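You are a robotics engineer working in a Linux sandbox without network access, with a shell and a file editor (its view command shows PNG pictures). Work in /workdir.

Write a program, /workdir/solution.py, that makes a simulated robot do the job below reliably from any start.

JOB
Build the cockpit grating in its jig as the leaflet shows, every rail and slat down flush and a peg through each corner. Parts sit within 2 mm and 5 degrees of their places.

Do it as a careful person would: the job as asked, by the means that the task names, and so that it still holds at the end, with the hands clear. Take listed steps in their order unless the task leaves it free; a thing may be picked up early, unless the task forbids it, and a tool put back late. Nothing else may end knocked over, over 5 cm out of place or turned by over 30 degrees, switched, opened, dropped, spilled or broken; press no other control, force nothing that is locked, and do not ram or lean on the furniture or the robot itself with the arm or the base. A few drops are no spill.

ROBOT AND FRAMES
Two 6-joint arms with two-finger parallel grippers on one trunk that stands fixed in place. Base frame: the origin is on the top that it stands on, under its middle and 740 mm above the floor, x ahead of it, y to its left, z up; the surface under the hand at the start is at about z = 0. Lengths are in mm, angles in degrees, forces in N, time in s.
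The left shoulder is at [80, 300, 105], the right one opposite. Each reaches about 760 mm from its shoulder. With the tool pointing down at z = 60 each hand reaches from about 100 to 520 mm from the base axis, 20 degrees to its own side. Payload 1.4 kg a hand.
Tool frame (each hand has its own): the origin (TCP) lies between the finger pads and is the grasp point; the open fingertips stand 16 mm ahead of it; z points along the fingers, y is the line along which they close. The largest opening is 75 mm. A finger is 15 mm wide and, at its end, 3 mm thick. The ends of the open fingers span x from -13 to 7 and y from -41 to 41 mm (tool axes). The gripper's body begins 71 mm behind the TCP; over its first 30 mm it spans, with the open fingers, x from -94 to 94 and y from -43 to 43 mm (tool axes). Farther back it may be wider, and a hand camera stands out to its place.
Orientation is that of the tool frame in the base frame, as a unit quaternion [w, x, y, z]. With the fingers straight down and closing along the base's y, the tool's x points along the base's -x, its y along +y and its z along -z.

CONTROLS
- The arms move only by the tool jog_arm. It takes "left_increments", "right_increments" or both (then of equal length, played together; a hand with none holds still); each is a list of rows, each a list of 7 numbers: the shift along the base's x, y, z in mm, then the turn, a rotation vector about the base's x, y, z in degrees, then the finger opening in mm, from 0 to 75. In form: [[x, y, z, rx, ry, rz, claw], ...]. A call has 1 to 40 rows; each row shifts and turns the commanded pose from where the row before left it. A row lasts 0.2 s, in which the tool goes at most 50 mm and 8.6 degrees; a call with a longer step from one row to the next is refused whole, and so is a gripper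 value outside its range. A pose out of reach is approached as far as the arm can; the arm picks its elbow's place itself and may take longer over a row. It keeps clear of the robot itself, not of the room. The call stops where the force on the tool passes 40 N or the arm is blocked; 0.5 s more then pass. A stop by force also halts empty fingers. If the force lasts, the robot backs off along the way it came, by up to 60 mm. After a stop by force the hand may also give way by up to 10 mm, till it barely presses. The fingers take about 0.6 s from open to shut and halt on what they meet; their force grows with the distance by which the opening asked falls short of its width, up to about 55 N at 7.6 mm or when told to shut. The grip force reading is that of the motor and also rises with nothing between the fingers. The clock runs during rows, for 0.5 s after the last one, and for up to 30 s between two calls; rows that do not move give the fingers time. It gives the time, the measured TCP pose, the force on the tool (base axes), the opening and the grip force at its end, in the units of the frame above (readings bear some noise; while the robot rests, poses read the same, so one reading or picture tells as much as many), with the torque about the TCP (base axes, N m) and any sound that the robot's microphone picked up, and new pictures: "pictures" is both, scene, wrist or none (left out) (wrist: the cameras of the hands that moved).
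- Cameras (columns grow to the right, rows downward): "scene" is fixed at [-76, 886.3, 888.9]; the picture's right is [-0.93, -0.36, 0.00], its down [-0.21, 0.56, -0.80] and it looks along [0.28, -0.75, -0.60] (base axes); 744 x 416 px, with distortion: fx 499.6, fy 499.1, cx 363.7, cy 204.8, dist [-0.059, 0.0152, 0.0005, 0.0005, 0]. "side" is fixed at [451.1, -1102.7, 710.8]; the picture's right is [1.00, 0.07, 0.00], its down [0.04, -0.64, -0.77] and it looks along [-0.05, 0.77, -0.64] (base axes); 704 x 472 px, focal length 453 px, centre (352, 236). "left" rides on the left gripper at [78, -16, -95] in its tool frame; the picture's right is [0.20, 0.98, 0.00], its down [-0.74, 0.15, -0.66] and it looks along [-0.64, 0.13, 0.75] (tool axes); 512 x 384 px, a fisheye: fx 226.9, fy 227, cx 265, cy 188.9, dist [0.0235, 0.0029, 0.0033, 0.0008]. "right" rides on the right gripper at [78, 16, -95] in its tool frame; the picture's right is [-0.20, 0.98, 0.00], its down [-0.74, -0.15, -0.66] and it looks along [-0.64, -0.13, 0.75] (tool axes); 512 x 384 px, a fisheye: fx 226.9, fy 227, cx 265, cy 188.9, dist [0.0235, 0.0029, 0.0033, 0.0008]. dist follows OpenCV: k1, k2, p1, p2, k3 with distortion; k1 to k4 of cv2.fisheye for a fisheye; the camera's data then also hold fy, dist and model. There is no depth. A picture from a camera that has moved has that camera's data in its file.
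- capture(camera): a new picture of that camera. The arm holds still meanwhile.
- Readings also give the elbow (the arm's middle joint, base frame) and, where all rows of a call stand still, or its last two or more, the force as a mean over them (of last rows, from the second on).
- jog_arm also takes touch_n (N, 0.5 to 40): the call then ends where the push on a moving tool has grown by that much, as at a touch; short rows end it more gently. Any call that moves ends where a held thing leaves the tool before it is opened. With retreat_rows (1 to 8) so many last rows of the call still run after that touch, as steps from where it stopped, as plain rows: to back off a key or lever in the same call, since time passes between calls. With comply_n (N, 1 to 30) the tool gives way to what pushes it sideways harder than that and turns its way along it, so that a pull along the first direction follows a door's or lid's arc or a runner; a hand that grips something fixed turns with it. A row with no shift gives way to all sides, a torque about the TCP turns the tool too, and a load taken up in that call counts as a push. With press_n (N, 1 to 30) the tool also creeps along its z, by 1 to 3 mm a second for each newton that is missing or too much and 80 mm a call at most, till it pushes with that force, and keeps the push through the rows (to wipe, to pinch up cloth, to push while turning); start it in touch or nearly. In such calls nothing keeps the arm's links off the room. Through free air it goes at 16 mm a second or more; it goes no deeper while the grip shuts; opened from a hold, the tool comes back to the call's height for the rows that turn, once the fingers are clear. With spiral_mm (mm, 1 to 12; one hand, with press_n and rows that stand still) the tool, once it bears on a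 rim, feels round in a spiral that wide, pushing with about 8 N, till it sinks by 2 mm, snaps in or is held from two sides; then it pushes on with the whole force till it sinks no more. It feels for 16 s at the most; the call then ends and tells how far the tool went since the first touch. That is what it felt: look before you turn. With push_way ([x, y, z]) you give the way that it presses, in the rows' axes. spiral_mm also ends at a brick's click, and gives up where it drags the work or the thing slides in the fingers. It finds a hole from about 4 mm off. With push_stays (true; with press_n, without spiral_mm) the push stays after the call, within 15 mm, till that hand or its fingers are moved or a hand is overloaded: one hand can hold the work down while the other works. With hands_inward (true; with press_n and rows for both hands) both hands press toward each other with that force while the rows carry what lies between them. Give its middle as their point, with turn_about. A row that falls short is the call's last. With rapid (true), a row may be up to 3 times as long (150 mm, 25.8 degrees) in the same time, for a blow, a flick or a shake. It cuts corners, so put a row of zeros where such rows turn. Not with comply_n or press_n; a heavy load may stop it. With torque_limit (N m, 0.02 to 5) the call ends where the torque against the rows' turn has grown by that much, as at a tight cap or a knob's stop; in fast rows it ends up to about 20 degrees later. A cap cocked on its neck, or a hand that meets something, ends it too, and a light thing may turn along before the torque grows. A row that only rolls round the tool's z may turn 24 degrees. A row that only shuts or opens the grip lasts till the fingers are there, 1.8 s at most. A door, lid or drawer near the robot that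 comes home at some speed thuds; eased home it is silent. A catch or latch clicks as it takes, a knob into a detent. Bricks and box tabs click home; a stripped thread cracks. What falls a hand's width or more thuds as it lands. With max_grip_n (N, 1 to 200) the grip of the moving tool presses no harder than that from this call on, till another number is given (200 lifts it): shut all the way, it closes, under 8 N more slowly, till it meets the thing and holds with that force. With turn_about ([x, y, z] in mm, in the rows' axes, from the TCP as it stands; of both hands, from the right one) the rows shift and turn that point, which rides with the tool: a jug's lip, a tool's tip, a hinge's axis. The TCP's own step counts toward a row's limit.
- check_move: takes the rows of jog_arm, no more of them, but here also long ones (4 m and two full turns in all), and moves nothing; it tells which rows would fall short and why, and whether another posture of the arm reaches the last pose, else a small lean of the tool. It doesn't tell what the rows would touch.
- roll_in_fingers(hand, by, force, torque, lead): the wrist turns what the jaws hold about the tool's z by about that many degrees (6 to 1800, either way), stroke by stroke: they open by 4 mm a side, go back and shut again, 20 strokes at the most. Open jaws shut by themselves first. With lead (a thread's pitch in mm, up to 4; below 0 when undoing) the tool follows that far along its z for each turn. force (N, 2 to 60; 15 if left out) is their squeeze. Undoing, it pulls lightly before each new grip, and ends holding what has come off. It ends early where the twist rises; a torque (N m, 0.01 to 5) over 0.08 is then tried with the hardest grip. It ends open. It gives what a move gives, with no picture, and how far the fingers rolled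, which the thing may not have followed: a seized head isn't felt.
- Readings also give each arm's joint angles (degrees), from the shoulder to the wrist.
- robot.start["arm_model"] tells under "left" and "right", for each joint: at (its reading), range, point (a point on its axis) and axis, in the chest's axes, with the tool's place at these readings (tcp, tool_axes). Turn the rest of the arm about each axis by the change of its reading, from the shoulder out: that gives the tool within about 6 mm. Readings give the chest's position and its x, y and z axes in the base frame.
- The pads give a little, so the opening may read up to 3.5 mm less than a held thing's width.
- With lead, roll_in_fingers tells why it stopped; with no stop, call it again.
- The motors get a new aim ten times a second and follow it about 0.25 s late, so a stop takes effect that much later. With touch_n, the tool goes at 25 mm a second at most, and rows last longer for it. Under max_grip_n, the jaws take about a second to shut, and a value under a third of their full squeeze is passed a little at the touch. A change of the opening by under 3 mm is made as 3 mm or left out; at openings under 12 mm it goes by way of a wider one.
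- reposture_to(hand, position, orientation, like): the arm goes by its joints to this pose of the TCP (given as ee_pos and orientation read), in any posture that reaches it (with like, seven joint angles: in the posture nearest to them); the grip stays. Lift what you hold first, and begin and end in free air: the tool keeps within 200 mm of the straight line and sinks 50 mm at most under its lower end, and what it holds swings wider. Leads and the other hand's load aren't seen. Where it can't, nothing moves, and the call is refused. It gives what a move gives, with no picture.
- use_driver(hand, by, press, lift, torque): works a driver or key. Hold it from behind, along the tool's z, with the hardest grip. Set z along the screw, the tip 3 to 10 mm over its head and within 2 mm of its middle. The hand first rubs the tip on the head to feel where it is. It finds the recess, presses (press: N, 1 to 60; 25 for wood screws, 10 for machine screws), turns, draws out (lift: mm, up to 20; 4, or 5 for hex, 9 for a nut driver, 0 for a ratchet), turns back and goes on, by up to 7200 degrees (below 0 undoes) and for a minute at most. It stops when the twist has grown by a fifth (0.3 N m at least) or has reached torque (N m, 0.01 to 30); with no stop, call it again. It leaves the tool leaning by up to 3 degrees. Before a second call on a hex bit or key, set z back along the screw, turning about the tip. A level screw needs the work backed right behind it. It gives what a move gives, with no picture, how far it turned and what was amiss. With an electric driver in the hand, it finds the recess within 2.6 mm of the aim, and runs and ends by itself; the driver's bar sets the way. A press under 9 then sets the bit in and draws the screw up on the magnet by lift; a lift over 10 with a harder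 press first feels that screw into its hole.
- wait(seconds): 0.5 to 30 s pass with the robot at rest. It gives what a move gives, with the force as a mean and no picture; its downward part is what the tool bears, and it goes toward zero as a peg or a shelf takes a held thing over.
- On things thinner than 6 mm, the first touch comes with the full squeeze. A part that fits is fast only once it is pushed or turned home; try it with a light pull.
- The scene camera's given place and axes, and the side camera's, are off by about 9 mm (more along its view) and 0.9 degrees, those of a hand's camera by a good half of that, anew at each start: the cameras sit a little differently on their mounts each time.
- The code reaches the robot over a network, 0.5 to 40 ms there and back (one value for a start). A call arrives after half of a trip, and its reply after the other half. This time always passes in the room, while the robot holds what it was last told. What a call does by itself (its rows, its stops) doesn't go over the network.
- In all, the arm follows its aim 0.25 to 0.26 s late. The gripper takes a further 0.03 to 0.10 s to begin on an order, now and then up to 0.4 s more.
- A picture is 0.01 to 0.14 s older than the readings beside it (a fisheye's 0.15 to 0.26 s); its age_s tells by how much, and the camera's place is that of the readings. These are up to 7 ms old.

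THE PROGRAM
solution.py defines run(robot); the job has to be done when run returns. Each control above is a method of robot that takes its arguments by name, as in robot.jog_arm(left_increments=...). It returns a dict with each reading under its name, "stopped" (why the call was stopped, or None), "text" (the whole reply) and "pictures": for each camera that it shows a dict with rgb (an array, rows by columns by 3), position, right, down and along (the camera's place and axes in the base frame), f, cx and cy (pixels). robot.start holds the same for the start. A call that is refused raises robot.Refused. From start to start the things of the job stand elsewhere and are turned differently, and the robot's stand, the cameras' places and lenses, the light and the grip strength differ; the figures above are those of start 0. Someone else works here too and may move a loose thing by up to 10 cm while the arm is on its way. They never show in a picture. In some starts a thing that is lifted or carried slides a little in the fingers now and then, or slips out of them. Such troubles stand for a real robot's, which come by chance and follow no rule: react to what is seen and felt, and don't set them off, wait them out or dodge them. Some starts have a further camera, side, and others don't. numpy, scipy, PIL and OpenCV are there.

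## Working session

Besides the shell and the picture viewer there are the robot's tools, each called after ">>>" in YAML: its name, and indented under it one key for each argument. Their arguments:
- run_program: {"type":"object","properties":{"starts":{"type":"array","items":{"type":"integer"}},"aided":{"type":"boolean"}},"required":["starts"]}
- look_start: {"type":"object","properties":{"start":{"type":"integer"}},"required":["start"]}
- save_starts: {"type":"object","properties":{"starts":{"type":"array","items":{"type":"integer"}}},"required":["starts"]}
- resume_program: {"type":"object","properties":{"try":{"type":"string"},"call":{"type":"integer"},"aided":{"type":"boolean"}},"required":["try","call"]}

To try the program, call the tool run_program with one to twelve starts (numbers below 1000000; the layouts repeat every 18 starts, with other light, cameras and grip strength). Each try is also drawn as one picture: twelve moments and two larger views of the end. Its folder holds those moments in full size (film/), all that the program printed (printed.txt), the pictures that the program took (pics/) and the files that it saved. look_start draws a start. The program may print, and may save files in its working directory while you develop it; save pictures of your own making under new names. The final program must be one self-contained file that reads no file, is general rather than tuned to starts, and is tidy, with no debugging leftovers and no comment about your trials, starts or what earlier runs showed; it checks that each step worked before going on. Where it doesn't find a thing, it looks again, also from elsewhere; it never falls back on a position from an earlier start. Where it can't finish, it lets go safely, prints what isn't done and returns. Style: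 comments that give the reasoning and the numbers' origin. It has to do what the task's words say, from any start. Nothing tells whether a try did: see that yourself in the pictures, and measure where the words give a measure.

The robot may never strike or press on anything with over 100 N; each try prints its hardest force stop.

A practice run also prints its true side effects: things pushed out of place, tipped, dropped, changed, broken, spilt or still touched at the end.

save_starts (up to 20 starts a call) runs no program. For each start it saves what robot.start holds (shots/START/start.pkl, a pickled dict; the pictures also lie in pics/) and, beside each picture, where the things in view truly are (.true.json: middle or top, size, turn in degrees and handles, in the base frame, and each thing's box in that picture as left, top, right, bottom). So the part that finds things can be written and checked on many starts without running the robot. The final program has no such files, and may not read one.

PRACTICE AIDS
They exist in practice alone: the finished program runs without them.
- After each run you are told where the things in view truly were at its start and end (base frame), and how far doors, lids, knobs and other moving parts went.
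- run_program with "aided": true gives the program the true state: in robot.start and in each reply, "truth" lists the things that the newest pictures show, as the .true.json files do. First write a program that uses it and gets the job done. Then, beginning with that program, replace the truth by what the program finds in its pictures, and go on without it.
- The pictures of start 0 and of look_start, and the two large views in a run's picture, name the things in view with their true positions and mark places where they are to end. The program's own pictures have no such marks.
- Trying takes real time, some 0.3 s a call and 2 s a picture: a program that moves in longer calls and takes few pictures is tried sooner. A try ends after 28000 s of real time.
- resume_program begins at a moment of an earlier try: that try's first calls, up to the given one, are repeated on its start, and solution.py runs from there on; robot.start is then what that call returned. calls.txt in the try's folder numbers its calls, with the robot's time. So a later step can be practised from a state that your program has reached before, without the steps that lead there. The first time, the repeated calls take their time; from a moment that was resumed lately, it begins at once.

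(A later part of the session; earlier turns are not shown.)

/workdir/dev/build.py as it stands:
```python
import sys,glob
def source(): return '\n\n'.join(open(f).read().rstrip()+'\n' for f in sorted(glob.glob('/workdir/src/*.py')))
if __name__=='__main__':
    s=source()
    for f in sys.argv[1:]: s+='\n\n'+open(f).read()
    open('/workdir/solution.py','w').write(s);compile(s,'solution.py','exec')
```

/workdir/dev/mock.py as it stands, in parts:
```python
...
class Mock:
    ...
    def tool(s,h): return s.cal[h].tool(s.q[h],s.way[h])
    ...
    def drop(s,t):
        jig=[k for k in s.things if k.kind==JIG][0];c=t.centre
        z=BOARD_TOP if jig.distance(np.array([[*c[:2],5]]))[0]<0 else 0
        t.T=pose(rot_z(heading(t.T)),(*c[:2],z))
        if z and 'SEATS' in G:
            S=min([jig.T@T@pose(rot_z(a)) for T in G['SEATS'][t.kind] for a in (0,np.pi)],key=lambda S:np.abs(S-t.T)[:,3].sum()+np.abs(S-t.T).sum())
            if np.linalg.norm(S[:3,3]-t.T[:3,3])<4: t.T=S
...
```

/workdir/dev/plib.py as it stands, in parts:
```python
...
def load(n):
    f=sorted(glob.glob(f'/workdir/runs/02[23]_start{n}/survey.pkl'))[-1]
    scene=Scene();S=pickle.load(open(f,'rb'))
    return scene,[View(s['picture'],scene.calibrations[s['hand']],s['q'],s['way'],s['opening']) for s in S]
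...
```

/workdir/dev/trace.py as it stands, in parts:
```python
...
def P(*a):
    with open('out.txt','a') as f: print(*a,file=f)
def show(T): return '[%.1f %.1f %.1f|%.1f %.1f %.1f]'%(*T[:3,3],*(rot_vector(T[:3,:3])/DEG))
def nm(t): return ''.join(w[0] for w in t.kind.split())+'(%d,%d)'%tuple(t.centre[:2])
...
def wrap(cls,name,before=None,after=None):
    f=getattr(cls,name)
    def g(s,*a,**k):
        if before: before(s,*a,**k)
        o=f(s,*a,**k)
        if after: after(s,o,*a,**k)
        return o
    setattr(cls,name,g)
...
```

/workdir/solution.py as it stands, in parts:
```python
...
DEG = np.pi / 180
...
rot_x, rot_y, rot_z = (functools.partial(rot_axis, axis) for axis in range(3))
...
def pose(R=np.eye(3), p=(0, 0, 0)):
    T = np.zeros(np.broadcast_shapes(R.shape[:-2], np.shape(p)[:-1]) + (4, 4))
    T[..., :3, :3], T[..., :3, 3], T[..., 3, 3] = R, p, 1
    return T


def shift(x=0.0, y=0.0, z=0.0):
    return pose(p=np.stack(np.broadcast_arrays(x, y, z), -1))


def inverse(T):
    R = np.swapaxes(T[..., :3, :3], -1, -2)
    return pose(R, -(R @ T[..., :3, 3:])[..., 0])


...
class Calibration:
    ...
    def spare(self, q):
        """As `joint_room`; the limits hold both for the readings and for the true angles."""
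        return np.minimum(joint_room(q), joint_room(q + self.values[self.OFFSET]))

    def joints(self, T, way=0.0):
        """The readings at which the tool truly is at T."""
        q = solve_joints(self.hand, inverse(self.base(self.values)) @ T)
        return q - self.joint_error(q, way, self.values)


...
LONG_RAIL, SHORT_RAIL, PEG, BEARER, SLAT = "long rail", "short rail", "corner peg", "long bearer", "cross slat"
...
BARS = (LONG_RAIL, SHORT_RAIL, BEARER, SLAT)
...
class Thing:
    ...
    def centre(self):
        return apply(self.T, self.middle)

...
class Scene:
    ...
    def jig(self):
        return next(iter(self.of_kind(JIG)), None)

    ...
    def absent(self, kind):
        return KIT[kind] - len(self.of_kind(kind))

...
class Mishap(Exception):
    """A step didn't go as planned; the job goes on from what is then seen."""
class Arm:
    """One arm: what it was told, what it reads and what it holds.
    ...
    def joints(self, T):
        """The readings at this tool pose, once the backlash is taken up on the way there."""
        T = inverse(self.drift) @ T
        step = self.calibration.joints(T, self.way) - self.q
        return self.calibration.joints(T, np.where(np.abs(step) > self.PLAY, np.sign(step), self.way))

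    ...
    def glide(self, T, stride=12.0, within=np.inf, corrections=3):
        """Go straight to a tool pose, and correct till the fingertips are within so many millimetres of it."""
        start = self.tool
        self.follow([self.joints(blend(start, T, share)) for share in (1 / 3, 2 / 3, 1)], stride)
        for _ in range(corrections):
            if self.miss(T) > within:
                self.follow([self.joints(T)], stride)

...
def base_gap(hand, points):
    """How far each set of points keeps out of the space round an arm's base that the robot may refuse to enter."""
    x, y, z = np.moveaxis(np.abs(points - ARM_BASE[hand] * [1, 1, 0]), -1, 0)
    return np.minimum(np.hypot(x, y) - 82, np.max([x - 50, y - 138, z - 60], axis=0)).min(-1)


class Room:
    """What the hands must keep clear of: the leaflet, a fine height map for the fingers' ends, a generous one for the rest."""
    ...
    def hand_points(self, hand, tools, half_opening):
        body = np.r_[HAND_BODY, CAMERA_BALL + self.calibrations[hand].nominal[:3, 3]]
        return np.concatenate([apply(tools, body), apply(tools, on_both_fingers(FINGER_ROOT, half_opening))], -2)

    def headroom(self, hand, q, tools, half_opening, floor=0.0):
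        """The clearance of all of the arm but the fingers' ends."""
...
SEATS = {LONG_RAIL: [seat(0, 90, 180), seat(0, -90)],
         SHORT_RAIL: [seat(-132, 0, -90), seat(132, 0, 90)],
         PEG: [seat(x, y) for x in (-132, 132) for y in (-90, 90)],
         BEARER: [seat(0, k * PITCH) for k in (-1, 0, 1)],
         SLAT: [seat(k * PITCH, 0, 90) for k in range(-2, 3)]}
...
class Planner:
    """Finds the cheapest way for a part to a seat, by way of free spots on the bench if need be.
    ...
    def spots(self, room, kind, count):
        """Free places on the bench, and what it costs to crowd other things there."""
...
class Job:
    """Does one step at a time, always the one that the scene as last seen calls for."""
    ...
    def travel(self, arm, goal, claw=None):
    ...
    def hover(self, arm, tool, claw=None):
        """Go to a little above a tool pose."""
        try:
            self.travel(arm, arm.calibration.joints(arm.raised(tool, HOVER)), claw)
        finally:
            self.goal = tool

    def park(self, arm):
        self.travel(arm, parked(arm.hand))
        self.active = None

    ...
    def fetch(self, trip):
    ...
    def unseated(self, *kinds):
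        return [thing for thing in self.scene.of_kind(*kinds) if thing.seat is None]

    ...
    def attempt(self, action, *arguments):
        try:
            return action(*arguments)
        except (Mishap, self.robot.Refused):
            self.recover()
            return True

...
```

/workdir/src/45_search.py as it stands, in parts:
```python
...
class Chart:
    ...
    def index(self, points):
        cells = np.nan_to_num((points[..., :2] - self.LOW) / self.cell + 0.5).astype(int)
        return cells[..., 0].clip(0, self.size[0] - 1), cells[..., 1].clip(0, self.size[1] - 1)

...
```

```bash
cd /workdir && cat > dev/drop.py <<'EOF'
# ---- deliberate drops, for testing the recovery
DROP={'rows':None}
_pl=Arm.play
def play(a,aims,claw=None):
    n=DROP['rows']
    if a.load and n is not None:
        if len(aims)<=n: DROP['rows']-=len(aims)
        else:
            DROP['rows']=None;l=a.load;a.load=None;aims=list(aims)+[aims[-1]]*2
            r=a.robot.jog_arm
            def opened(**kw):
                for rows in kw.values():
                    for row in rows[-1:]: row[6]=min(75,l.width+25)
                return r(**kw)
            a.robot.jog_arm=opened
            try: _pl(a,aims[:n+2])
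            finally: del a.robot.jog_arm
            _pl(a,[a.aim],l.width+25);_pl(a,[a.aim],0);a.load=l
            P('   DROPPED at',(a.tool@a.hold)[:3,3].round())
            raise Mishap('slipped out (test)')
    _pl(a,aims,claw)
Arm.play=play
def truth_near(j,kind,p):
    c=min([k for k in j.robot.truth or [] if k['name']==kind],key=lambda k:np.linalg.norm(k['centre']-p),default=None)
    return c and (c['centre'],c['tilt'],c['foot_top_z'])
wrap(Job,'inspect',None,lambda j,o,p:P('    truth',[truth_near(j,t.kind,t.centre) for t in j.scene.things[-1:]]))
EOF
cat > dev/z.py <<'EOF'
exec(open('/workdir/dev/drop.py').read())
TMAX=1500
def MAIN(j):
    n=int(os.getcwd().split('start')[-1]) if 'start' in os.getcwd() else int(j.robot.start['right_ee_pos'][0]);rng=np.random.default_rng(n)
    pegs=int(j.robot.start['right_ee_pos'][0]*10)%2==0 if 'start' not in os.getcwd() else n<4
    P('TEST',os.getcwd(),pegs)
    t0=Planner.trip;Planner.trip=lambda p,things,askew=0.,seating=True:t0(p,things,askew,False)
    u0=Job.unseated;bad=lambda t:t.T[2,2]<.7 or t.centre[2]>25
    Job.unseated=lambda j,*k:[t for t in u0(j,*k) if bad(t)]
    def settle():
        while not j.scene.jig or (j.active and j.active.load) or j.leads or (any(map(j.scene.absent,SEATS)) and not j.searched): j.attempt(j.step)
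    settle()
    for trial in range(10):
        things=[t for t in u0(j,*((PEG,) if pegs else BARS)) if not bad(t) or not pegs]
        trip=None
        for k in rng.permutation(len(things)):
            trip=trip or j.planner.trip([things[k]])
        if not trip: break
        P('TRIAL',trial)
        def go():
            j.fetch(trip);a=j.arms[trip.hand]
            if pegs:
                DROP['rows']=int(rng.integers(0,8));j.hover(a,j.scene.jig.T@SEATS[PEG][int(rng.integers(4))]@inverse(a.hold)) if trip.hand=='right' else j.park(a)
            else:
                room=Room(j.scene);sp,_=j.planner.spots(room,trip.thing.kind,200)
                places=shift(z=rng.uniform(40,90))@sp@pose(rot_x(rng.choice([-1,1])*rng.uniform(55,70)*DEG))
                tools=places@inverse(a.hold);c=room.headroom(a.hand,a.calibration.joints(tools),tools,20.)
                ok=np.flatnonzero((a.calibration.spare(a.calibration.joints(tools))>5*DEG)&(c>15)&(base_gap(a.hand,room.hand_points(a.hand,tools,20.))>10))
                j.travel(a,a.calibration.joints(tools[ok[0]]));DROP['rows']=0;a.glide(shift(*-25*a.tool[:3,2])@a.tool,30)
        j.attempt(go);DROP['rows']=None
        for _ in range(6):
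            settle();b=j.unseated(*SEATS)
            if not b: break
            P('  BAD',nm(b[0]),show(b[0].T),truth_near(j,b[0].kind,b[0].centre));j.attempt(j.advance,b[0].kind)
        settle();P('RESULT',trial,'bad',[nm(t) for t in j.unseated(*SEATS)],'absent',[k for k in SEATS if j.scene.absent(k)])
        if j.unseated(*SEATS) or any(map(j.scene.absent,SEATS)): break
EOF
python dev/build.py dev/trace.py dev/z.py && grep -n "getcwd\|chdir" -r runs/*/printed.txt | head -3; python - <<'EOF'
import pickle
for n in range(18):
    s=pickle.load(open(f'/workdir/shots/{n}/start.pkl','rb'));print(n,s['right_ee_pos'],int(s['right_ee_pos'][0]*10)%2,end='; ')
EOF
sed -i 's/TMAX=1500/TMAX=420/' solution.py; timeout 500 python dev/mock.py 2 aided | tail -5; grep -v "look\|glide" dev/mockrun/out.txt | head -30 | cut -c1-200
```

```text
0 [189.3, -628.2, 118.1] 1; 1 [396.9, -295.7, 120.7] 1; 2 [187.5, -628.7, 118.2] 1; 3 [189.1, -627.4, 118.1] 1; 4 [187.9, -628.2, 118.7] 1; 5 [188.7, -628.0, 118.5] 1; 6 [188.2, -628.7, 118.9] 0; 7 [188.1, -628.2, 118.8] 1; 8 [188.1, -627.6, 118.7] 1; 9 [187.9, -628.4, 118.9] 1; 10 [397.6, -296.3, 120.3] 0; 11 [189.1, -628.3, 118.4] 1; 12 [188.7, -628.8, 118.5] 1; 13 [159.1, -538.8, 122.8] 1; 14 [192.2, -626.9, 119.0] 0; 15 [397.2, -295.9, 120.5] 0; 16 [189.1, -627.3, 118.9] 1; 17 [397.6, -296.2, 126.5] 0; stopped by tracer
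mock done: calls 244 pics 83 sim s 450 real 107
TEST /workdir/dev/mockrun False
#50 t79 SURVEYED absent {'corner peg': 1} leads [] fingers []
#83 t141 SURVEYED absent {'corner peg': 1} leads [] fingers []
TRIAL 0
#83 t141 FETCH sr(125,-488) right tip [12.5  0.   4.2] tilt 0 askew 0 spots 233 q [-80.   2.  40. -41.  -0. -34.]
    gripped 31.0
   DROPPED at [ 139. -718.   97.]
   #96 t159 MISHAP Mishap: slipped out (test)
   #96 t159 LOST sr(141,-709)
#96 t159 INSPECT [ 141.5 -709.3  101.9]
    absent {} last ['cp(458,-486)[458.0 -486.6 -0.0|0.0 -0.0 25.0]']
    truth [([np.float64(452.0), np.float64(-497.0), np.float64(17.0)], 0, [np.float64(-0.008974442059521127), 0])]
RESULT 0 bad [] absent []
TRIAL 1
#102 t174 FETCH lr(240,7) right tip [65.2 -0.  12.5] tilt 10 askew 0 spots 112 q [ 68.  18.  19. -39. -10. -71.]
    gripped 31.0
   DROPPED at [450. 320. 105.]
   #115 t197 MISHAP Mishap: slipped out (test)
   #115 t197 LOST lr(444,312)
#115 t197 INSPECT [444.8 312.3 108.3]
    absent {} last ['lr(445,312)[445.1 312.2 -0.1|-0.1 -0.1 -33.6]']
    truth [([np.float64(452.0), np.float64(305.0), np.float64(10.0)], 0, [np.float64(0.0), 0])]
RESULT 1 bad [] absent []
TRIAL 2
#124 t231 FETCH cs(278,-408) right tip [-29.5   0.    4.2] tilt 0 askew 0 spots 246 q [-30.   3.  40. -41.  -0. -55.]
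    gripped 19.0
   DROPPED at [ 550. -524.   90.]
   #138 t254 MISHAP Mishap: slipped out (test)
   #138 t254 LOST cs(542,-526)
#138 t254 INSPECT [ 542.  -526.4   95. ]
```

```bash
cd /workdir && python - <<'EOF'
s=open('dev/z.py').read()
i=s.index("    n=int(os.getcwd()");j=s.index("    P('TEST'")
s=s[:i]+"""    key=lambda s:np.r_[s['right_ee_pos'],s['left_ee_pos'],s['pictures']['scene']['position']]
    n=min(range(18),key=lambda n:np.abs(key(pickle.load(open(f'/workdir/shots/{n}/start.pkl','rb')))-key(j.robot.start)).sum());rng=np.random.default_rng(n);pegs=n<4
"""+s[j:].replace("os.getcwd(),pegs","n,pegs").replace("TMAX=1500","TMAX=900")
open('dev/z.py','w').write(s.replace("TMAX=1500","TMAX=900"))
EOF
python dev/build.py dev/trace.py dev/z.py
```

```text
(no output)
```

>>> run_program:
  starts: [0,1,2,3,5,8,12,16]
  aided: true

```text
start 0: the program ran to its end; ended at 769 s after 355 calls; force stops 0; side effects: none; picture: runs/030_start0/film.png
truly, at the start (base frame, mm): long rail middle [365.0, -28.0, 10.0], turned -177.0 degrees; long rail middle [399.0, 43.0, 10.0], turned -4.0 degrees; short rail middle [165.0, -489.0, 10.0], turned -41.0 degrees; short rail middle [312.0, -486.0, 10.0], turned -94.0 degrees; corner peg middle [218.0, -277.0, 17.0], turned -162.0 degrees; corner peg middle [394.0, -623.0, 17.0], turned 140.0 degrees; corner peg middle [243.0, -615.0, 17.0], turned 78.0 degrees; corner peg middle [552.0, -656.0, 17.0], turned -15.0 degrees; long bearer middle [495.0, 136.0, 10.0], turned 7.0 degrees; long bearer middle [483.0, 202.0, 10.0], turned 3.0 degrees; long bearer middle [319.0, 312.0, 10.0], turned -177.0 degrees; cross slat middle [753.0, -488.0, 10.0], turned 78.0 degrees; cross slat middle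 [440.0, -700.0, 10.0], turned 20.0 degrees; cross slat middle [450.0, -422.0, 10.0], turned -81.0 degrees; cross slat middle [529.0, -407.0, 10.0], turned 91.0 degrees; cross slat middle [386.0, -466.0, 10.0], turned 81.0 degrees
truly, at the end (base frame, mm): long rail middle [365.0, -28.0, 10.0], turned -177.0 degrees; long rail middle [399.0, 43.0, 10.0], turned -4.0 degrees; short rail middle [156.0, -84.0, 10.0], turned 95.0 degrees; short rail middle [312.0, -486.0, 10.0], turned -94.0 degrees; corner peg middle [377.0, -279.0, 18.0], turned -88.0 degrees; corner peg middle [53.0, -543.0, 17.0], turned 91.0 degrees; corner peg middle [134.0, -265.0, 6.0], turned -175.0 degrees; corner peg middle [289.0, -769.0, 17.0], turned -66.0 degrees; long bearer middle [495.0, 136.0, 10.0], turned 7.0 degrees; long bearer middle [483.0, 202.0, 10.0], turned 3.0 degrees; long bearer middle [319.0, 312.0, 10.0], turned -177.0 degrees; cross slat middle [753.0, -488.0, 10.0], turned 78.0 degrees; cross slat middle [440.0, -700.0, 10.0], turned 20.0 degrees; cross slat middle [450.0, -422.0, 10.0], turned -81.0 degrees; cross slat middle [529.0, -407.0, 10.0], turned 91.0 degrees; cross slat middle [92.0, -659.0, 10.0], turned 25.0 degrees

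start 1: the program ran to its end; ended at 356 s after 182 calls; force stops 0; side effects: none; picture: runs/030_start1/film.png
truly, at the start (base frame, mm): long rail middle [342.0, -27.0, 10.0], turned 180.0 degrees; long rail middle [321.0, 54.0, 10.0], turned 171.0 degrees; short rail middle [160.0, -504.0, 10.0], turned 162.0 degrees; short rail middle [204.0, -332.0, 10.0], turned 83.0 degrees; corner peg middle [550.0, -457.0, 17.0], turned -19.0 degrees; corner peg middle [514.0, -336.0, 17.0], turned 97.0 degrees; corner peg middle [440.0, -316.0, 17.0], turned 110.0 degrees; corner peg middle [568.0, -692.0, 17.0], turned -111.0 degrees; long bearer middle [479.0, 313.0, 10.0], turned -171.0 degrees; long bearer middle [337.0, 155.0, 10.0], turned 4.0 degrees; long bearer middle [361.0, 216.0, 10.0], turned 1.0 degrees; cross slat middle [363.0, -396.0, 11.0], turned -100.0 degrees; cross slat middle [442.0, -441.0, 10.0], turned -101.0 degrees; cross slat middle [250.0, -641.0, 10.0], turned -158.0 degrees; cross slat middle [504.0, -454.0, 10.0], turned -90.0 degrees; cross slat middle [611.0, -495.0, 10.0], turned 86.0 degrees
truly, at the end (base frame, mm): long rail middle [342.0, -27.0, 10.0], turned 180.0 degrees; long rail middle [321.0, 54.0, 10.0], turned 171.0 degrees; short rail middle [160.0, -504.0, 10.0], turned 162.0 degrees; short rail middle [204.0, -332.0, 10.0], turned 83.0 degrees; corner peg middle [550.0, -457.0, 17.0], turned -19.0 degrees; corner peg middle [326.0, -516.0, 17.0], turned 30.0 degrees; corner peg middle [294.0, -367.0, 17.0], turned -83.0 degrees; corner peg middle [575.0, -579.0, 6.0], turned -154.0 degrees; long bearer middle [479.0, 313.0, 10.0], turned -171.0 degrees; long bearer middle [337.0, 155.0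, 10.0], turned 4.0 degrees; long bearer middle [361.0, 216.0, 10.0], turned 1.0 degrees; cross slat middle [59.0, -575.0, 10.0], turned -179.0 degrees; cross slat middle [215.0, -734.0, 10.0], turned -153.0 degrees; cross slat middle [250.0, -641.0, 10.0], turned -158.0 degrees; cross slat middle [504.0, -454.0, 10.0], turned -90.0 degrees; cross slat middle [611.0, -495.0, 10.0], turned 86.0 degrees

start 2: the program ran to its end; ended at 563 s after 256 calls; force stops 0; side effects: none; picture: runs/030_start2/film.png
truly, at the start (base frame, mm): long rail middle [243.0, 5.0, 10.0], turned 177.0 degrees; long rail middle [337.0, 98.0, 10.0], turned -1.0 degrees; short rail middle [220.0, -372.0, 10.0], turned 87.0 degrees; short rail middle [124.0, -491.0, 10.0], turned -114.0 degrees; corner peg middle [570.0, -390.0, 17.0], turned 109.0 degrees; corner peg middle [483.0, -545.0, 23.0], turned 165.0 degrees; corner peg middle [420.0, -667.0, 17.0], turned 91.0 degrees; long bearer middle [430.0, 174.0, 10.0], turned 1.0 degrees; long bearer middle [304.0, 235.0, 10.0], turned 11.0 degrees; long bearer middle [250.0, 342.0, 10.0], turned 159.0 degrees; cross slat middle [277.0, -412.0, 10.0], turned -85.0 degrees; cross slat middle [346.0, -355.0, 10.0], turned -101.0 degrees; cross slat middle [415.0, -364.0, 10.0], turned -98.0 degrees; cross slat middle [477.0, -383.0, 10.0], turned -81.0 degrees; cross slat middle [693.0, -439.0, 10.0], turned 105.0 degrees
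truly, at the end (base frame, mm): long rail middle [243.0, 5.0, 10.0], turned 177.0 degrees; long rail middle [337.0, 98.0, 10.0], turned -1.0 degrees; short rail middle [220.0, -372.0, 10.0], turned 87.0 degrees; short rail middle [124.0, -491.0, 10.0], turned -114.0 degrees; corner peg middle [-51.0, -465.0, 17.0], turned -90.0 degrees; corner peg middle [533.0, -326.0, 6.0], turned -135.0 degrees; corner peg middle [142.0, -607.0, 17.0], turned -142.0 degrees; corner peg middle [420.0, -667.0, 17.0], turned 91.0 degrees; long bearer middle [430.0, 174.0, 10.0], turned 1.0 degrees; long bearer middle [304.0, 235.0, 10.0], turned 11.0 degrees; long bearer middle [250.0, 342.0, 10.0], turned 159.0 degrees; cross slat middle [277.0, -412.0, 10.0], turned -85.0 degrees; cross slat middle [346.0, -355.0, 10.0], turned -101.0 degrees; cross slat middle [415.0, -364.0, 10.0], turned -98.0 degrees; cross slat middle [296.0, -670.0, 10.0], turned -145.0 degrees; cross slat middle [693.0, -439.0, 10.0], turned 105.0 degrees

start 3: the program ran to its end; ended at 306 s after 146 calls; force stops 0; side effects: none; picture: runs/030_start3/film.png
truly, at the start (base frame, mm): long rail middle [330.0, -24.0, 10.0], turned 175.0 degrees; long rail middle [385.0, 45.0, 10.0], turned 2.0 degrees; short rail middle [196.0, -323.0, 10.0], turned -92.0 degrees; short rail middle [302.0, -489.0, 10.0], turned 88.0 degrees; corner peg middle [414.0, -548.0, 17.0], turned 173.0 degrees; corner peg middle [107.0, -414.0, 17.0], turned -3.0 degrees; corner peg middle [590.0, -540.0, 17.0], turned -178.0 degrees; corner peg middle [240.0, -532.0, 17.0], turned 162.0 degrees; long bearer middle [369.0, 111.0, 10.0], turned 2.0 degrees; long bearer middle [471.0, 155.0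, 10.0], turned -1.0 degrees; long bearer middle [337.0, 244.0, 10.0], turned 11.0 degrees; cross slat middle [368.0, -438.0, 10.0], turned -98.0 degrees; cross slat middle [418.0, -425.0, 10.0], turned -87.0 degrees; cross slat middle [467.0, -433.0, 10.0], turned -92.0 degrees; cross slat middle [692.0, -439.0, 10.0], turned -6.0 degrees; cross slat middle [708.0, -593.0, 10.0], turned -60.0 degrees
truly, at the end (base frame, mm): long rail middle [330.0, -24.0, 10.0], turned 175.0 degrees; long rail middle [385.0, 45.0, 10.0], turned 2.0 degrees; short rail middle [196.0, -323.0, 10.0], turned -92.0 degrees; short rail middle [302.0, -489.0, 10.0], turned 88.0 degrees; corner peg middle [227.0, -740.0, 17.0], turned 141.0 degrees; corner peg middle [107.0, -414.0, 17.0], turned -3.0 degrees; corner peg middle [571.0, -508.0, 6.0], turned -109.0 degrees; corner peg middle [240.0, -532.0, 17.0], turned 162.0 degrees; long bearer middle [369.0, 111.0, 10.0], turned 2.0 degrees; long bearer middle [471.0, 155.0, 10.0], turned -1.0 degrees; long bearer middle [337.0, 244.0, 10.0], turned 11.0 degrees; cross slat middle [368.0, -438.0, 10.0], turned -98.0 degrees; cross slat middle [418.0, -425.0, 10.0], turned -87.0 degrees; cross slat middle [467.0, -433.0, 10.0], turned -92.0 degrees; cross slat middle [692.0, -439.0, 10.0], turned -6.0 degrees; cross slat middle [708.0, -593.0, 10.0], turned -60.0 degrees

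start 5: the program ran to its end; ended at 214 s after 100 calls; force stops 0; side effects: grating side on the floor; picture: runs/030_start5/film.png
truly, at the start (base frame, mm): long rail middle [303.0, -33.0, 10.0], turned 173.0 degrees; long rail middle [374.0, 42.0, 10.0], turned -3.0 degrees; short rail middle [182.0, -509.0, 10.0], turned 144.0 degrees; short rail middle [309.0, -452.0, 10.0], turned 90.0 degrees; corner peg middle [156.0, -367.0, 17.0], turned -108.0 degrees; corner peg middle [341.0, -592.0, 17.0], turned -94.0 degrees; corner peg middle [576.0, -549.0, 17.0], turned 51.0 degrees; corner peg middle [597.0, -515.0, 17.0], turned -4.0 degrees; long bearer middle [336.0, 114.0, 10.0], turned 0.0 degrees; long bearer middle [436.0, 298.0, 10.0], turned -174.0 degrees; long bearer middle [379.0, 212.0, 10.0], turned 166.0 degrees; cross slat middle [377.0, -455.0, 10.0], turned -90.0 degrees; cross slat middle [417.0, -422.0, 10.0], turned -88.0 degrees; cross slat middle [535.0, -425.0, 10.0], turned -95.0 degrees; cross slat middle [707.0, -576.0, 10.0], turned 110.0 degrees; cross slat middle [467.0, -447.0, 10.0], turned 88.0 degrees
truly, at the end (base frame, mm): long rail middle [307.0, -826.0, -730.0], turned -126.0 degrees; long rail middle [374.0, 42.0, 10.0], turned -3.0 degrees; short rail middle [182.0, -509.0, 10.0], turned 144.0 degrees; short rail middle [309.0, -452.0, 10.0], turned 90.0 degrees; corner peg middle [156.0, -367.0, 17.0], turned -108.0 degrees; corner peg middle [341.0, -592.0, 17.0], turned -94.0 degrees; corner peg middle [576.0, -549.0, 17.0], turned 51.0 degrees; corner peg middle [597.0, -515.0, 17.0], turned -4.0 degrees; long bearer middle [336.0, 114.0, 10.0], turned 0.0 degrees; long bearer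 middle [436.0, 298.0, 10.0], turned -174.0 degrees; long bearer middle [379.0, 212.0, 10.0], turned 166.0 degrees; cross slat middle [377.0, -455.0, 10.0], turned -90.0 degrees; cross slat middle [417.0, -422.0, 10.0], turned -88.0 degrees; cross slat middle [535.0, -425.0, 10.0], turned -95.0 degrees; cross slat middle [707.0, -576.0, 10.0], turned 110.0 degrees; cross slat middle [467.0, -447.0, 10.0], turned 88.0 degrees

start 8: the program ran to its end; ended at 925 s after 376 calls; force stops 0; side effects: none; picture: runs/030_start8/film.png
truly, at the start (base frame, mm): long rail middle [219.0, -50.0, 10.0], turned -178.0 degrees; long rail middle [279.0, 11.0, 10.0], turned 2.0 degrees; short rail middle [0.0, -477.0, 10.0], turned 112.0 degrees; short rail middle [186.0, -425.0, 10.0], turned 80.0 degrees; corner peg middle [427.0, -539.0, 17.0], turned 114.0 degrees; corner peg middle [582.0, -606.0, 17.0], turned -115.0 degrees; corner peg middle [154.0, -593.0, 17.0], turned 99.0 degrees; corner peg middle [142.0, -560.0, 17.0], turned 177.0 degrees; long bearer middle [322.0, 64.0, 10.0], turned 2.0 degrees; long bearer middle [238.0, 113.0, 10.0], turned 2.0 degrees; long bearer middle [278.0, 295.0, 10.0], turned -167.0 degrees; cross slat middle [249.0, -411.0, 10.0], turned -92.0 degrees; cross slat middle [311.0, -465.0, 10.0], turned -79.0 degrees; cross slat middle [403.0, -702.0, 10.0], turned 34.0 degrees; cross slat middle [370.0, -429.0, 10.0], turned 95.0 degrees; cross slat middle [517.0, -523.0, 10.0], turned -87.0 degrees
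truly, at the end (base frame, mm): long rail middle [260.0, -790.0, 10.0], turned -6.0 degrees; long rail middle [210.0, 20.0, 10.0], turned 154.0 degrees; short rail middle [515.0, 110.0, 10.0], turned -10.0 degrees; short rail middle [374.0, 211.0, 10.0], turned -15.0 degrees; corner peg middle [427.0, -539.0, 17.0], turned 114.0 degrees; corner peg middle [582.0, -606.0, 17.0], turned -115.0 degrees; corner peg middle [154.0, -593.0, 17.0], turned 99.0 degrees; corner peg middle [142.0, -560.0, 17.0], turned 177.0 degrees; long bearer middle [448.0, -469.0, 10.0], turned 10.0 degrees; long bearer middle [240.0, 115.0, 10.0], turned 0.0 degrees; long bearer middle [278.0, 295.0, 10.0], turned -167.0 degrees; cross slat middle [249.0, -411.0, 10.0], turned -92.0 degrees; cross slat middle [595.0, 258.0, 10.0], turned 158.0 degrees; cross slat middle [403.0, -702.0, 10.0], turned 34.0 degrees; cross slat middle [-15.0, -698.0, 10.0], turned 78.0 degrees; cross slat middle [580.0, 346.0, 10.0], turned -17.0 degrees
stopped by tracer

start 12: the program ran to its end; ended at 937 s after 407 calls; force stops 0; side effects: none; picture: runs/030_start12/film.png
truly, at the start (base frame, mm): long rail middle [357.0, -25.0, 10.0], turned 173.0 degrees; long rail middle [395.0, 44.0, 10.0], turned 0.0 degrees; short rail middle [139.0, -524.0, 10.0], turned -160.0 degrees; short rail middle [313.0, -459.0, 10.0], turned 90.0 degrees; corner peg middle [374.0, -328.0, 17.0], turned -37.0 degrees; corner peg middle [238.0, -384.0, 17.0], turned 79.0 degrees; corner peg middle [667.0, -527.0, 17.0], turned 132.0 degrees; corner peg middle [417.0, -383.0, 17.0], turned 118.0 degrees; long bearer middle [413.0, 115.0, 10.0], turned -4.0 degrees; long bearer middle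 [270.0, 315.0, 10.0], turned -25.0 degrees; long bearer middle [357.0, 204.0, 10.0], turned 0.0 degrees; cross slat middle [368.0, -441.0, 10.0], turned -94.0 degrees; cross slat middle [467.0, -388.0, 11.0], turned 81.0 degrees; cross slat middle [538.0, -693.0, 10.0], turned -180.0 degrees; cross slat middle [515.0, -445.0, 10.0], turned -90.0 degrees; cross slat middle [587.0, -465.0, 10.0], turned -78.0 degrees
truly, at the end (base frame, mm): long rail middle [357.0, -25.0, 10.0], turned 173.0 degrees; long rail middle [333.0, 76.0, 10.0], turned -6.0 degrees; short rail middle [70.0, -685.0, 10.0], turned 143.0 degrees; short rail middle [313.0, -459.0, 10.0], turned 90.0 degrees; corner peg middle [374.0, -328.0, 17.0], turned -37.0 degrees; corner peg middle [238.0, -384.0, 17.0], turned 79.0 degrees; corner peg middle [667.0, -527.0, 17.0], turned 132.0 degrees; corner peg middle [417.0, -383.0, 17.0], turned 118.0 degrees; long bearer middle [581.0, 236.0, 10.0], turned -40.0 degrees; long bearer middle [467.0, 154.0, 10.0], turned -62.0 degrees; long bearer middle [373.0, 293.0, 10.0], turned 84.0 degrees; cross slat middle [114.0, -497.0, 10.0], turned 77.0 degrees; cross slat middle [467.0, -388.0, 11.0], turned 81.0 degrees; cross slat middle [538.0, -693.0, 10.0], turned -180.0 degrees; cross slat middle [326.0, -699.0, 10.0], turned -74.0 degrees; cross slat middle [222.0, -678.0, 10.0], turned -82.0 degrees
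stopped by tracer

start 16: the program ran to its end; ended at 636 s after 271 calls; force stops 0; side effects: none; picture: runs/030_start16/film.png
truly, at the start (base frame, mm): long rail middle [361.0, -26.0, 10.0], turned -175.0 degrees; long rail middle [394.0, 48.0, 10.0], turned 0.0 degrees; short rail middle [254.0, -457.0, 10.0], turned -89.0 degrees; short rail middle [338.0, -458.0, 10.0], turned 87.0 degrees; corner peg middle [587.0, -472.0, 17.0], turned 38.0 degrees; corner peg middle [335.0, -643.0, 17.0], turned 96.0 degrees; corner peg middle [518.0, -338.0, 17.0], turned -32.0 degrees; corner peg middle [458.0, -533.0, 17.0], turned -171.0 degrees; long bearer middle [417.0, 99.0, 10.0], turned 0.0 degrees; long bearer middle [416.0, 173.0, 10.0], turned 17.0 degrees; long bearer middle [488.0, 301.0, 10.0], turned 167.0 degrees; cross slat middle [464.0, -707.0, 10.0], turned -34.0 degrees; cross slat middle [177.0, -371.0, 10.0], turned 99.0 degrees; cross slat middle [431.0, -423.0, 10.0], turned 59.0 degrees; cross slat middle [530.0, -462.0, 10.0], turned 89.0 degrees; cross slat middle [662.0, -527.0, 10.0], turned -117.0 degrees
truly, at the end (base frame, mm):
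```

```bash
cd /workdir
cp dev/z.py dev/z_drop.py; for n in 0 1 2 3; do echo "== $n"; grep -v "look\|glide\|gripped\|MISHAP Mishap: slipped\|LOST\|TEST\|TRIAL" runs/030_start$n/out.txt | sed 's/spots.*//; s/tip \[[^]]*\]//; s/absent {} //' | cut -c1-150 | awk '/DROPPED/{printf "%s",$0;next} /INSPECT/{next} /last/{printf "%s",$0;next} {print}' | head -48; done
```

```text
== 0
#50 t87 SURVEYED leads [] fingers []
#50 t87 FETCH cp(541,-658) right  tilt 40 askew 0 
   DROPPED at [ 490. -618.  -10.]   #63 t128 MISHAP <run_path>.Mishap: slipped out (test)
#63 t128 SETDOWN [288.5 -764.1 0.0|0.0 0.0 -124.3] 9.0
RESULT 0 bad [] absent []
#72 t143 FETCH cp(210,-277) right  tilt 10 askew -0 
   DROPPED at [ 441. -281.   76.]   #84 t164 MISHAP <run_path>.Mishap: slipped out (test)
    last ['cp(745,-568)[741.0 -584.6 5.8|-58.9 75.3 58.9]']    truth [([394.0, -623.0, 17.0], 0, [0.0, 34.0])]
  BAD cp(745,-568) [741.0 -584.6 5.8|-58.9 75.3 58.9] ([394.0, -623.0, 17.0], 0, [0.0, 34.0])
    absent {'corner peg': 1} last ['cp(279,-769)[279.3 -769.3 -0.0|-0.0 0.0 -124.3]']    truth [([289.0, -769.0, 17.0], 0, [0.0, 34.0])]
#133 t280 SURVEYED leads [[775.0, -430.0, 6.0]] fingers []
  BAD cp(747,-559) [745.2 -575.9 5.8|-64.5 72.2 64.5] ([394.0, -623.0, 17.0], 0, [0.0, 34.0])
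    last ['cp(353,-530)[352.1 -547.3 5.8|-65.0 71.9 65.0]']    truth [([394.0, -623.0, 17.0], 0, [0.0, 34.0])]
  BAD cp(353,-530) [352.1 -547.3 5.8|-65.0 71.9 65.0] ([394.0, -623.0, 17.0], 0, [0.0, 34.0])
#140 t313 FETCH cs(377,-466) right  tilt 0 askew -0 
   #142 t325 MISHAP <run_path>.Mishap: something has been moved
    last ['cp(66,-415)[54.6 -427.4 5.8|-34.9 85.0 34.9]']    truth [([243.0, -615.0, 17.0], 0, [0.0, 34.0])]
  BAD cp(66,-415) [54.6 -427.4 5.8|-34.9 85.0 34.9] ([243.0, -615.0, 17.0], 0, [0.0, 34.0])
    last ['cp(278,-768)[278.7 -768.4 0.0|0.0 -0.0 22.5]']    truth [([289.0, -769.0, 17.0], 0, [0.0, 34.0])]
RESULT 1 bad [] absent []
#152 t352 FETCH cp(385,-623) right  tilt 10 askew 0 
   DROPPED at [ 478. -468.   56.]   #166 t374 MISHAP <run_path>.Mishap: slipped out (test)
    last ['cp(503,-504)[518.8 -512.6 5.9|-111.7 27.8 111.7]']    truth [([512.0, -503.0, 6.0], 90, [-2.0, 15.0])]
  BAD cp(503,-504) [518.8 -512.6 5.9|-111.7 27.8 111.7] ([512.0, -503.0, 6.0], 90, [-2.0, 15.0])
#172 t385 FETCH cs(377,-466) right  tilt 0 askew -0 
#181 t406 SETDOWN [83.0 -658.3 0.0|0.0 0.0 24.6] 9.0
  BAD cp(504,-504) [519.6 -512.3 5.9|-111.7 27.7 111.7] ([512.0, -503.0, 6.0], 90, [-2.0, 15.0])
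#189 t418 FETCH cp(504,-504) right  tilt 46 askew -0 
#198 t434 SETDOWN [-5.6 -515.2 0.0|0.0 0.0 -25.8] 9.0
RESULT 2 bad [] absent []
#206 t447 FETCH cp(233,-615) right  tilt 10 askew -0 
   DROPPED at [ 322. -540.   62.]   #218 t466 MISHAP <run_path>.Mishap: slipped out (test)
    last ['cp(233,-496)[233.1 -513.6 5.9|-68.9 69.5 68.9]']    truth [([242.0, -497.0, 6.0], 90, [-1.0, 14.0])]
  BAD cp(233,-496) [233.1 -513.6 5.9|-68.9 69.5 68.9] ([242.0, -497.0, 6.0], 90, [-1.0, 14.0])
#225 t489 FETCH cp(233,-496) right  tilt 46 askew 0 
#235 t511 SETDOWN [69.9 -102.5 0.0|0.0 0.0 -24.5] 9.0
RESULT 3 bad [] absent []
#244 t526 FETCH cp(-5,-515) right  tilt 10 askew -0 
   DROPPED at [ 238. -533.   70.]   #256 t548 MISHAP <run_path>.Mishap: slipped out (test)
    last ['cp(220,-504)[230.9 -518.3 5.9|-95.7 47.4 95.7]']    truth [([229.0, -505.0, 6.0], 90, [-2.0, 14.0])]
  BAD cp(220,-504) [230.9 -518.3 5.9|-95.7 47.4 95.7] ([229.0, -505.0, 6.0], 90, [-2.0, 14.0])
#262 t560 FETCH sr(156,-488) right  tilt 0 askew 0 
#271 t577 SETDOWN [150.8 -81.9 0.0|0.0 0.0 93.9] 9.0
  BAD cp(220,-504) [230.7 -518.0 5.9|-95.9 47.3 95.9] ([229.0, -505.0, 6.0], 90, [-2.0, 14.0])
#279 t592 FETCH cp(220,-504) right  tilt 46 askew -0 
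#288 t609 SETDOWN [44.3 -542.4 0.0|0.0 0.0 33.4] 9.0
RESULT 4 bad [] absent []
#296 t623 FETCH cp(68,-103) right  tilt 10 askew 0 
== 1
#50 t86 SURVEYED leads [] fingers []
#50 t86 FETCH cp(511,-339) right  tilt 10 askew -0 
   DROPPED at [ 463. -320.   68.]   #62 t126 MISHAP <run_path>.Mishap: slipped out (test)
    last ['cp(409,-439)[392.2 -439.9 5.9|-0.8 90.0 0.8]']    truth [([414.0, -438.0, 6.0], 90, [-2.0, 14.0])]
  BAD cp(443,-349) [430.1 -359.3 5.9|-28.5 86.7 28.5] ([447.0, -347.0, 6.0], 90, [-2.0, 15.0])
#68 t138 FETCH cp(409,-439) right  tilt 46 askew -0 
#79 t157 SETDOWN [291.7 -368.6 0.0|0.0 0.0 -103.2] 9.0
  BAD cp(444,-349) [430.9 -359.7 5.9|-28.7 86.6 28.7] ([447.0, -347.0, 6.0], 90, [-2.0, 15.0])
    last ['cp(435,-355)[435.3 -355.7 -0.0|0.0 0.0 25.0]']    truth [([447.0, -347.0, 6.0], 90, [-2.0, 15.0])]
RESULT 0 bad [] absent []
#91 t177 FETCH cp(562,-695) right  tilt 46 askew -0 
   DROPPED at [ 591. -574.   65.]   #106 t201 MISHAP <run_path>.Mishap: slipped out (test)
    last ['cp(443,-349)[429.6 -359.1 5.9|-28.2 86.8 28.2]']    truth [([447.0, -347.0, 6.0], 90, [-2.0, 15.0])]
  BAD cp(569,-581) [577.6 -596.8 5.9|-88.4 54.6 88.4] ([575.0, -579.0, 6.0], 90, [-2.0, 15.0])
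#113 t225 FETCH cs(438,-443) right  tilt 0 askew -0 
#123 t247 SETDOWN [209.8 -734.2 0.0|0.0 0.0 26.2] 9.0
  BAD cp(571,-581) [578.8 -596.7 5.9|-87.5 55.4 87.5] ([575.0, -579.0, 6.0], 90, [-2.0, 15.0])
#131 t259 FETCH cp(443,-348) right  tilt 46 askew -0 
   #135 t267 MISHAP <run_path>.Mishap: there is less room for the hand than it seemed
  BAD cp(571,-581) [578.8 -596.7 5.9|-87.7 55.2 87.7] ([575.0, -579.0, 6.0], 90, [-2.0, 15.0])
#135 t267 FETCH cs(360,-397) right  tilt 0 askew -0 
#145 t284 SETDOWN [53.5 -574.3 0.0|0.0 0.0 0.3] 9.0
  BAD cp(571,-581) [578.8 -596.7 5.9|-87.6 55.3 87.6] ([575.0, -579.0, 6.0], 90, [-2.0, 15.0])
#153 t296 FETCH cp(444,-348) right  tilt 46 askew 0 
#162 t312 SETDOWN [321.1 -516.8 0.0|0.0 0.0 74.1] 9.0
  BAD cp(571,-581) [578.8 -596.7 5.9|-87.7 55.2 87.7] ([575.0, -579.0, 6.0], 90, [-2.0, 15.0])
    last ['cp(569,-581)[577.5 -596.8 5.9|-88.1 54.8 88.1]']    truth [([575.0, -579.0, 6.0], 90, [-2.0, 15.0])]
  BAD cp(569,-581) [577.5 -596.8 5.9|-88.1 54.8 88.1] ([575.0, -579.0, 6.0], 90, [-2.0, 15.0])
    last ['cp(570,-581)[577.7 -597.0 5.9|-88.2 54.7 88.2]']    truth [([575.0, -579.0, 6.0], 90, [-2.0, 15.0])]
RESULT 1 bad ['cp(570,-581)'] absent []
#182 t356 END cpu 62 mem 581 open {'long rail': [0, 1], 'short rail': [0, 1], 'corner peg': [0, 1, 2, 3], 'long bearer': [0, 1, 2], 'cross slat': [0, 
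== 2
#50 t85 SURVEYED leads [] fingers []
#50 t85 FETCH cp(568,-393) right  tilt 20 askew 0 
   DROPPED at [ 502. -308.   75.]   #62 t126 MISHAP <run_path>.Mishap: slipped out (test)
    last ['cp(497,-329)[498.0 -329.5 0.0|0.0 0.0 22.5]']    truth [([509.0, -331.0, 6.0], 90, [-2.0, 14.0])]
RESULT 0 bad [] absent []
#68 t137 FETCH cp(480,-548) right  tilt 20 askew -0 
   #70 t142 MISHAP <run_path>.Mishap: something has been moved
    last ['cp(507,-333)[523.6 -340.5 5.9|-114.9 22.9 114.9]']    truth [([509.0, -331.0, 6.0], 90, [-2.0, 14.0])]
  BAD cp(507,-333) [523.6 -340.5 5.9|-114.9 22.9 114.9] ([509.0, -331.0, 6.0], 90, [-2.0, 14.0])
    last ['cp(508,-333)[523.8 -340.7 5.9|-114.4 23.7 114.4]']    truth [([509.0, -331.0, 6.0], 90, [-2.0, 14.0])]
  BAD cp(508,-333) [523.8 -340.7 5.9|-114.4 23.7 114.4] ([509.0, -331.0, 6.0], 90, [-2.0, 14.0])
#84 t179 FETCH cs(475,-386) right  tilt 0 askew 0 
#93 t195 SETDOWN [293.3 -671.5 0.0|0.0 0.0 -145.5] 9.0
  BAD cp(508,-334) [523.9 -340.9 5.9|-114.6 23.3 114.6] ([509.0, -331.0, 6.0], 90, [-2.0, 14.0])
#101 t207 FETCH cp(508,-334) right  tilt 46 askew 0 
#111 t225 SETDOWN [10.3 -122.5 0.0|0.0 0.0 16.3] 9.0
RESULT 1 bad [] absent []
#119 t238 FETCH cp(480,-548) right  tilt 20 askew -0 
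   DROPPED at [ 504. -313.   64.]   #132 t261 MISHAP <run_path>.Mishap: slipped out (test)
    last ['cp(491,-337)[505.2 -347.1 5.9|-107.9 33.0 107.9]']    truth [([492.0, -334.0, 6.0], 90, [-1.0, 13.0])]
  BAD cp(491,-337) [505.2 -347.1 5.9|-107.9 33.0 107.9] ([492.0, -334.0, 6.0], 90, [-1.0, 13.0])
#138 t278 FETCH cp(491,-337) right  tilt 46 askew 0 
#149 t297 SETDOWN [141.7 -609.6 0.0|0.0 0.0 27.3] 9.0
RESULT 2 bad [] absent []
#157 t310 FETCH cp(7,-123) right  tilt 10 askew -0 
   DROPPED at [ 120. -136.   66.]   #169 t330 MISHAP <run_path>.Mishap: slipped out (test)
    last ['cp(54,-100)[67.9 -111.0 5.9|-105.1 36.6 105.1]']    truth [([54.0, -100.0, 6.0], 90, [-2.0, 14.0])]
  BAD cp(54,-100) [67.9 -111.0 5.9|-105.1 36.6 105.1] ([54.0, -100.0, 6.0], 90, [-2.0, 14.0])
#175 t342 FETCH cp(54,-100) right  tilt 46 askew 0 
#185 t359 SETDOWN [31.1 127.3 0.0|0.0 0.0 -16.5] 9.0
   #185 t359 MISHAP <run_path>.Mishap: no free way
#185 t359 SETDOWN [-51.6 -466.7 0.0|0.0 0.0 -25.1] 9.0
RESULT 3 bad [] absent []
#194 t377 FETCH cp(451,-497) right  tilt 10 askew -0 
   !! 204 None | ['heard: thud']
   DROPPED at [ 411. -384.   95.]   #206 t396 MISHAP <run_path>.Mishap: slipped out (test)
    last ['cp(532,-330)[544.1 -342.3 5.9|-100.9 41.7 100.9]']    truth [([533.0, -326.0, 6.0], 90, [-3.0, 14.0])]
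  BAD cp(532,-330) [544.1 -342.3 5.9|-100.9 41.7 100.9] ([533.0, -326.0, 6.0], 90, [-3.0, 14.0])
    last ['cp(532,-330)[544.1 -342.1 5.9|-100.9 41.7 100.9]']    truth [([533.0, -326.0, 6.0], 90, [-3.0, 14.0])]
  BAD cp(532,-330) [544.1 -342.1 5.9|-100.9 41.7 100.9] ([533.0, -326.0, 6.0], 90, [-3.0, 14.0])
    last ['cp(532,-330)[544.1 -342.3 5.9|-100.8 41.8 100.8]']    truth [([533.0, -326.0, 6.0], 90, [-3.0, 14.0])]
  BAD cp(532,-330) [544.1 -342.3 5.9|-100.8 41.8 100.8] ([533.0, -326.0, 6.0], 90, [-3.0, 14.0])
    last ['cp(532,-330)[544.2 -342.0 5.9|-101.3 41.2 101.3]']    truth [([533.0, -326.0, 6.0], 90, [-3.0, 14.0])]
  BAD cp(532,-330) [544.2 -342.0 5.9|-101.3 41.2 101.3] ([533.0, -326.0, 6.0], 90, [-3.0, 14.0])
    last ['cp(532,-330)[544.2 -342.1 5.9|-101.1 41.5 101.1]']    truth [([533.0, -326.0, 6.0], 90, [-3.0, 14.0])]
  BAD cp(532,-330) [544.2 -342.1 5.9|-101.1 41.5 101.1] ([533.0, -326.0, 6.0], 90, [-3.0, 14.0])
    last ['cp(531,-330)[544.0 -342.3 5.9|-100.8 41.8 100.8]']    truth [([533.0, -326.0, 6.0], 90, [-3.0, 14.0])]
  BAD cp(531,-330) [544.0 -342.3 5.9|-100.8 41.8 100.8] ([533.0, -326.0, 6.0], 90, [-3.0, 14.0])
== 3
#50 t86 SURVEYED leads [] fingers []
#50 t86 FETCH cp(413,-551) right  tilt 10 askew -0 
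   DROPPED at [ 463. -487.   62.]   #62 t128 MISHAP <run_path>.Mishap: slipped out (test)
    last ['cp(427,-532)[419.3 -547.7 5.9|-47.0 80.8 47.0]']    truth [([428.0, -530.0, 6.0], 90, [-2.0, 14.0])]
  BAD cp(427,-532) [419.3 -547.7 5.9|-47.0 80.8 47.0] ([428.0, -530.0, 6.0], 90, [-2.0, 14.0])
#68 t144 FETCH cp(427,-532) right  tilt 46 askew 0 
   #72 t159 MISHAP <run_path>.Mishap: there is less room for the hand than it seemed
  BAD cp(428,-531) [420.7 -546.7 5.9|-48.3 80.3 48.3] ([428.0, -530.0, 6.0], 90, [-2.0, 14.0])
#72 t159 FETCH cp(428,-531) right  tilt 46 askew 0 
#82 t174 SETDOWN [225.1 -741.0 0.0|0.0 0.0 37.4] 9.0
RESULT 0 bad [] absent []
#90 t187 FETCH cp(588,-543) right  tilt 40 askew 0 
   DROPPED at [ 583. -488.   59.]   #102 t206 MISHAP <run_path>.Mishap: slipped out (test)
    last ['cp(569,-511)[585.9 -517.6 5.9|-115.9 21.3 115.9]']    truth [([571.0, -508.0, 6.0], 90, [-2.0, 14.0])]
  BAD cp(569,-511) [585.9 -517.6 5.9|-115.9 21.3 115.9] ([571.0, -508.0, 6.0], 90, [-2.0, 14.0])
    last ['cp(570,-511)[586.2 -517.2 5.9|-116.9 19.7 116.9]']    truth [([571.0, -508.0, 6.0], 90, [-2.0, 14.0])]
  BAD cp(570,-511) [586.2 -517.2 5.9|-116.9 19.7 116.9] ([571.0, -508.0, 6.0], 90, [-2.0, 14.0])
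    last ['cp(570,-511)[586.1 -517.1 5.9|-117.2 19.3 117.2]']    truth [([571.0, -508.0, 6.0], 90, [-2.0, 14.0])]
  BAD cp(570,-511) [586.1 -517.1 5.9|-117.2 19.3 117.2] ([571.0, -508.0, 6.0], 90, [-2.0, 14.0])
    last ['cp(570,-511)[586.3 -517.2 5.9|-117.0 19.6 117.0]']    truth [([571.0, -508.0, 6.0], 90, [-2.0, 14.0])]
  BAD cp(570,-511) [586.3 -517.2 5.9|-117.0 19.6 117.0] ([571.0, -508.0, 6.0], 90, [-2.0, 14.0])
    last ['cp(570,-511)[586.3 -517.5 5.9|-116.6 20.2 116.6]']    truth [([571.0, -508.0, 6.0], 90, [-2.0, 14.0])]
  BAD cp(570,-511) [586.3 -517.5 5.9|-116.6 20.2 116.6] ([571.0, -508.0, 6.0], 90, [-2.0, 14.0])
    last ['cp(570,-511)[586.1 -517.0 5.9|-116.8 19.8 116.8]']    truth [([571.0, -508.0, 6.0], 90, [-2.0, 14.0])]
  BAD cp(570,-511) [586.1 -517.0 5.9|-116.8 19.8 116.8] ([571.0, -508.0, 6.0], 90, [-2.0, 14.0])
    last ['cp(570,-511)[586.3 -517.3 5.9|-116.8 19.9 116.8]']    truth [([571.0, -508.0, 6.0], 90, [-2.0, 14.0])]
RESULT 1 bad ['cp(570,-511)'] absent []
#146 t306 END cpu 59 mem 361 open {'long rail': [0, 1], 'short rail': [0, 1], 'corner peg': [0, 1, 2, 3], 'long bearer': [0, 1, 2], 'cross slat': [0, 
```

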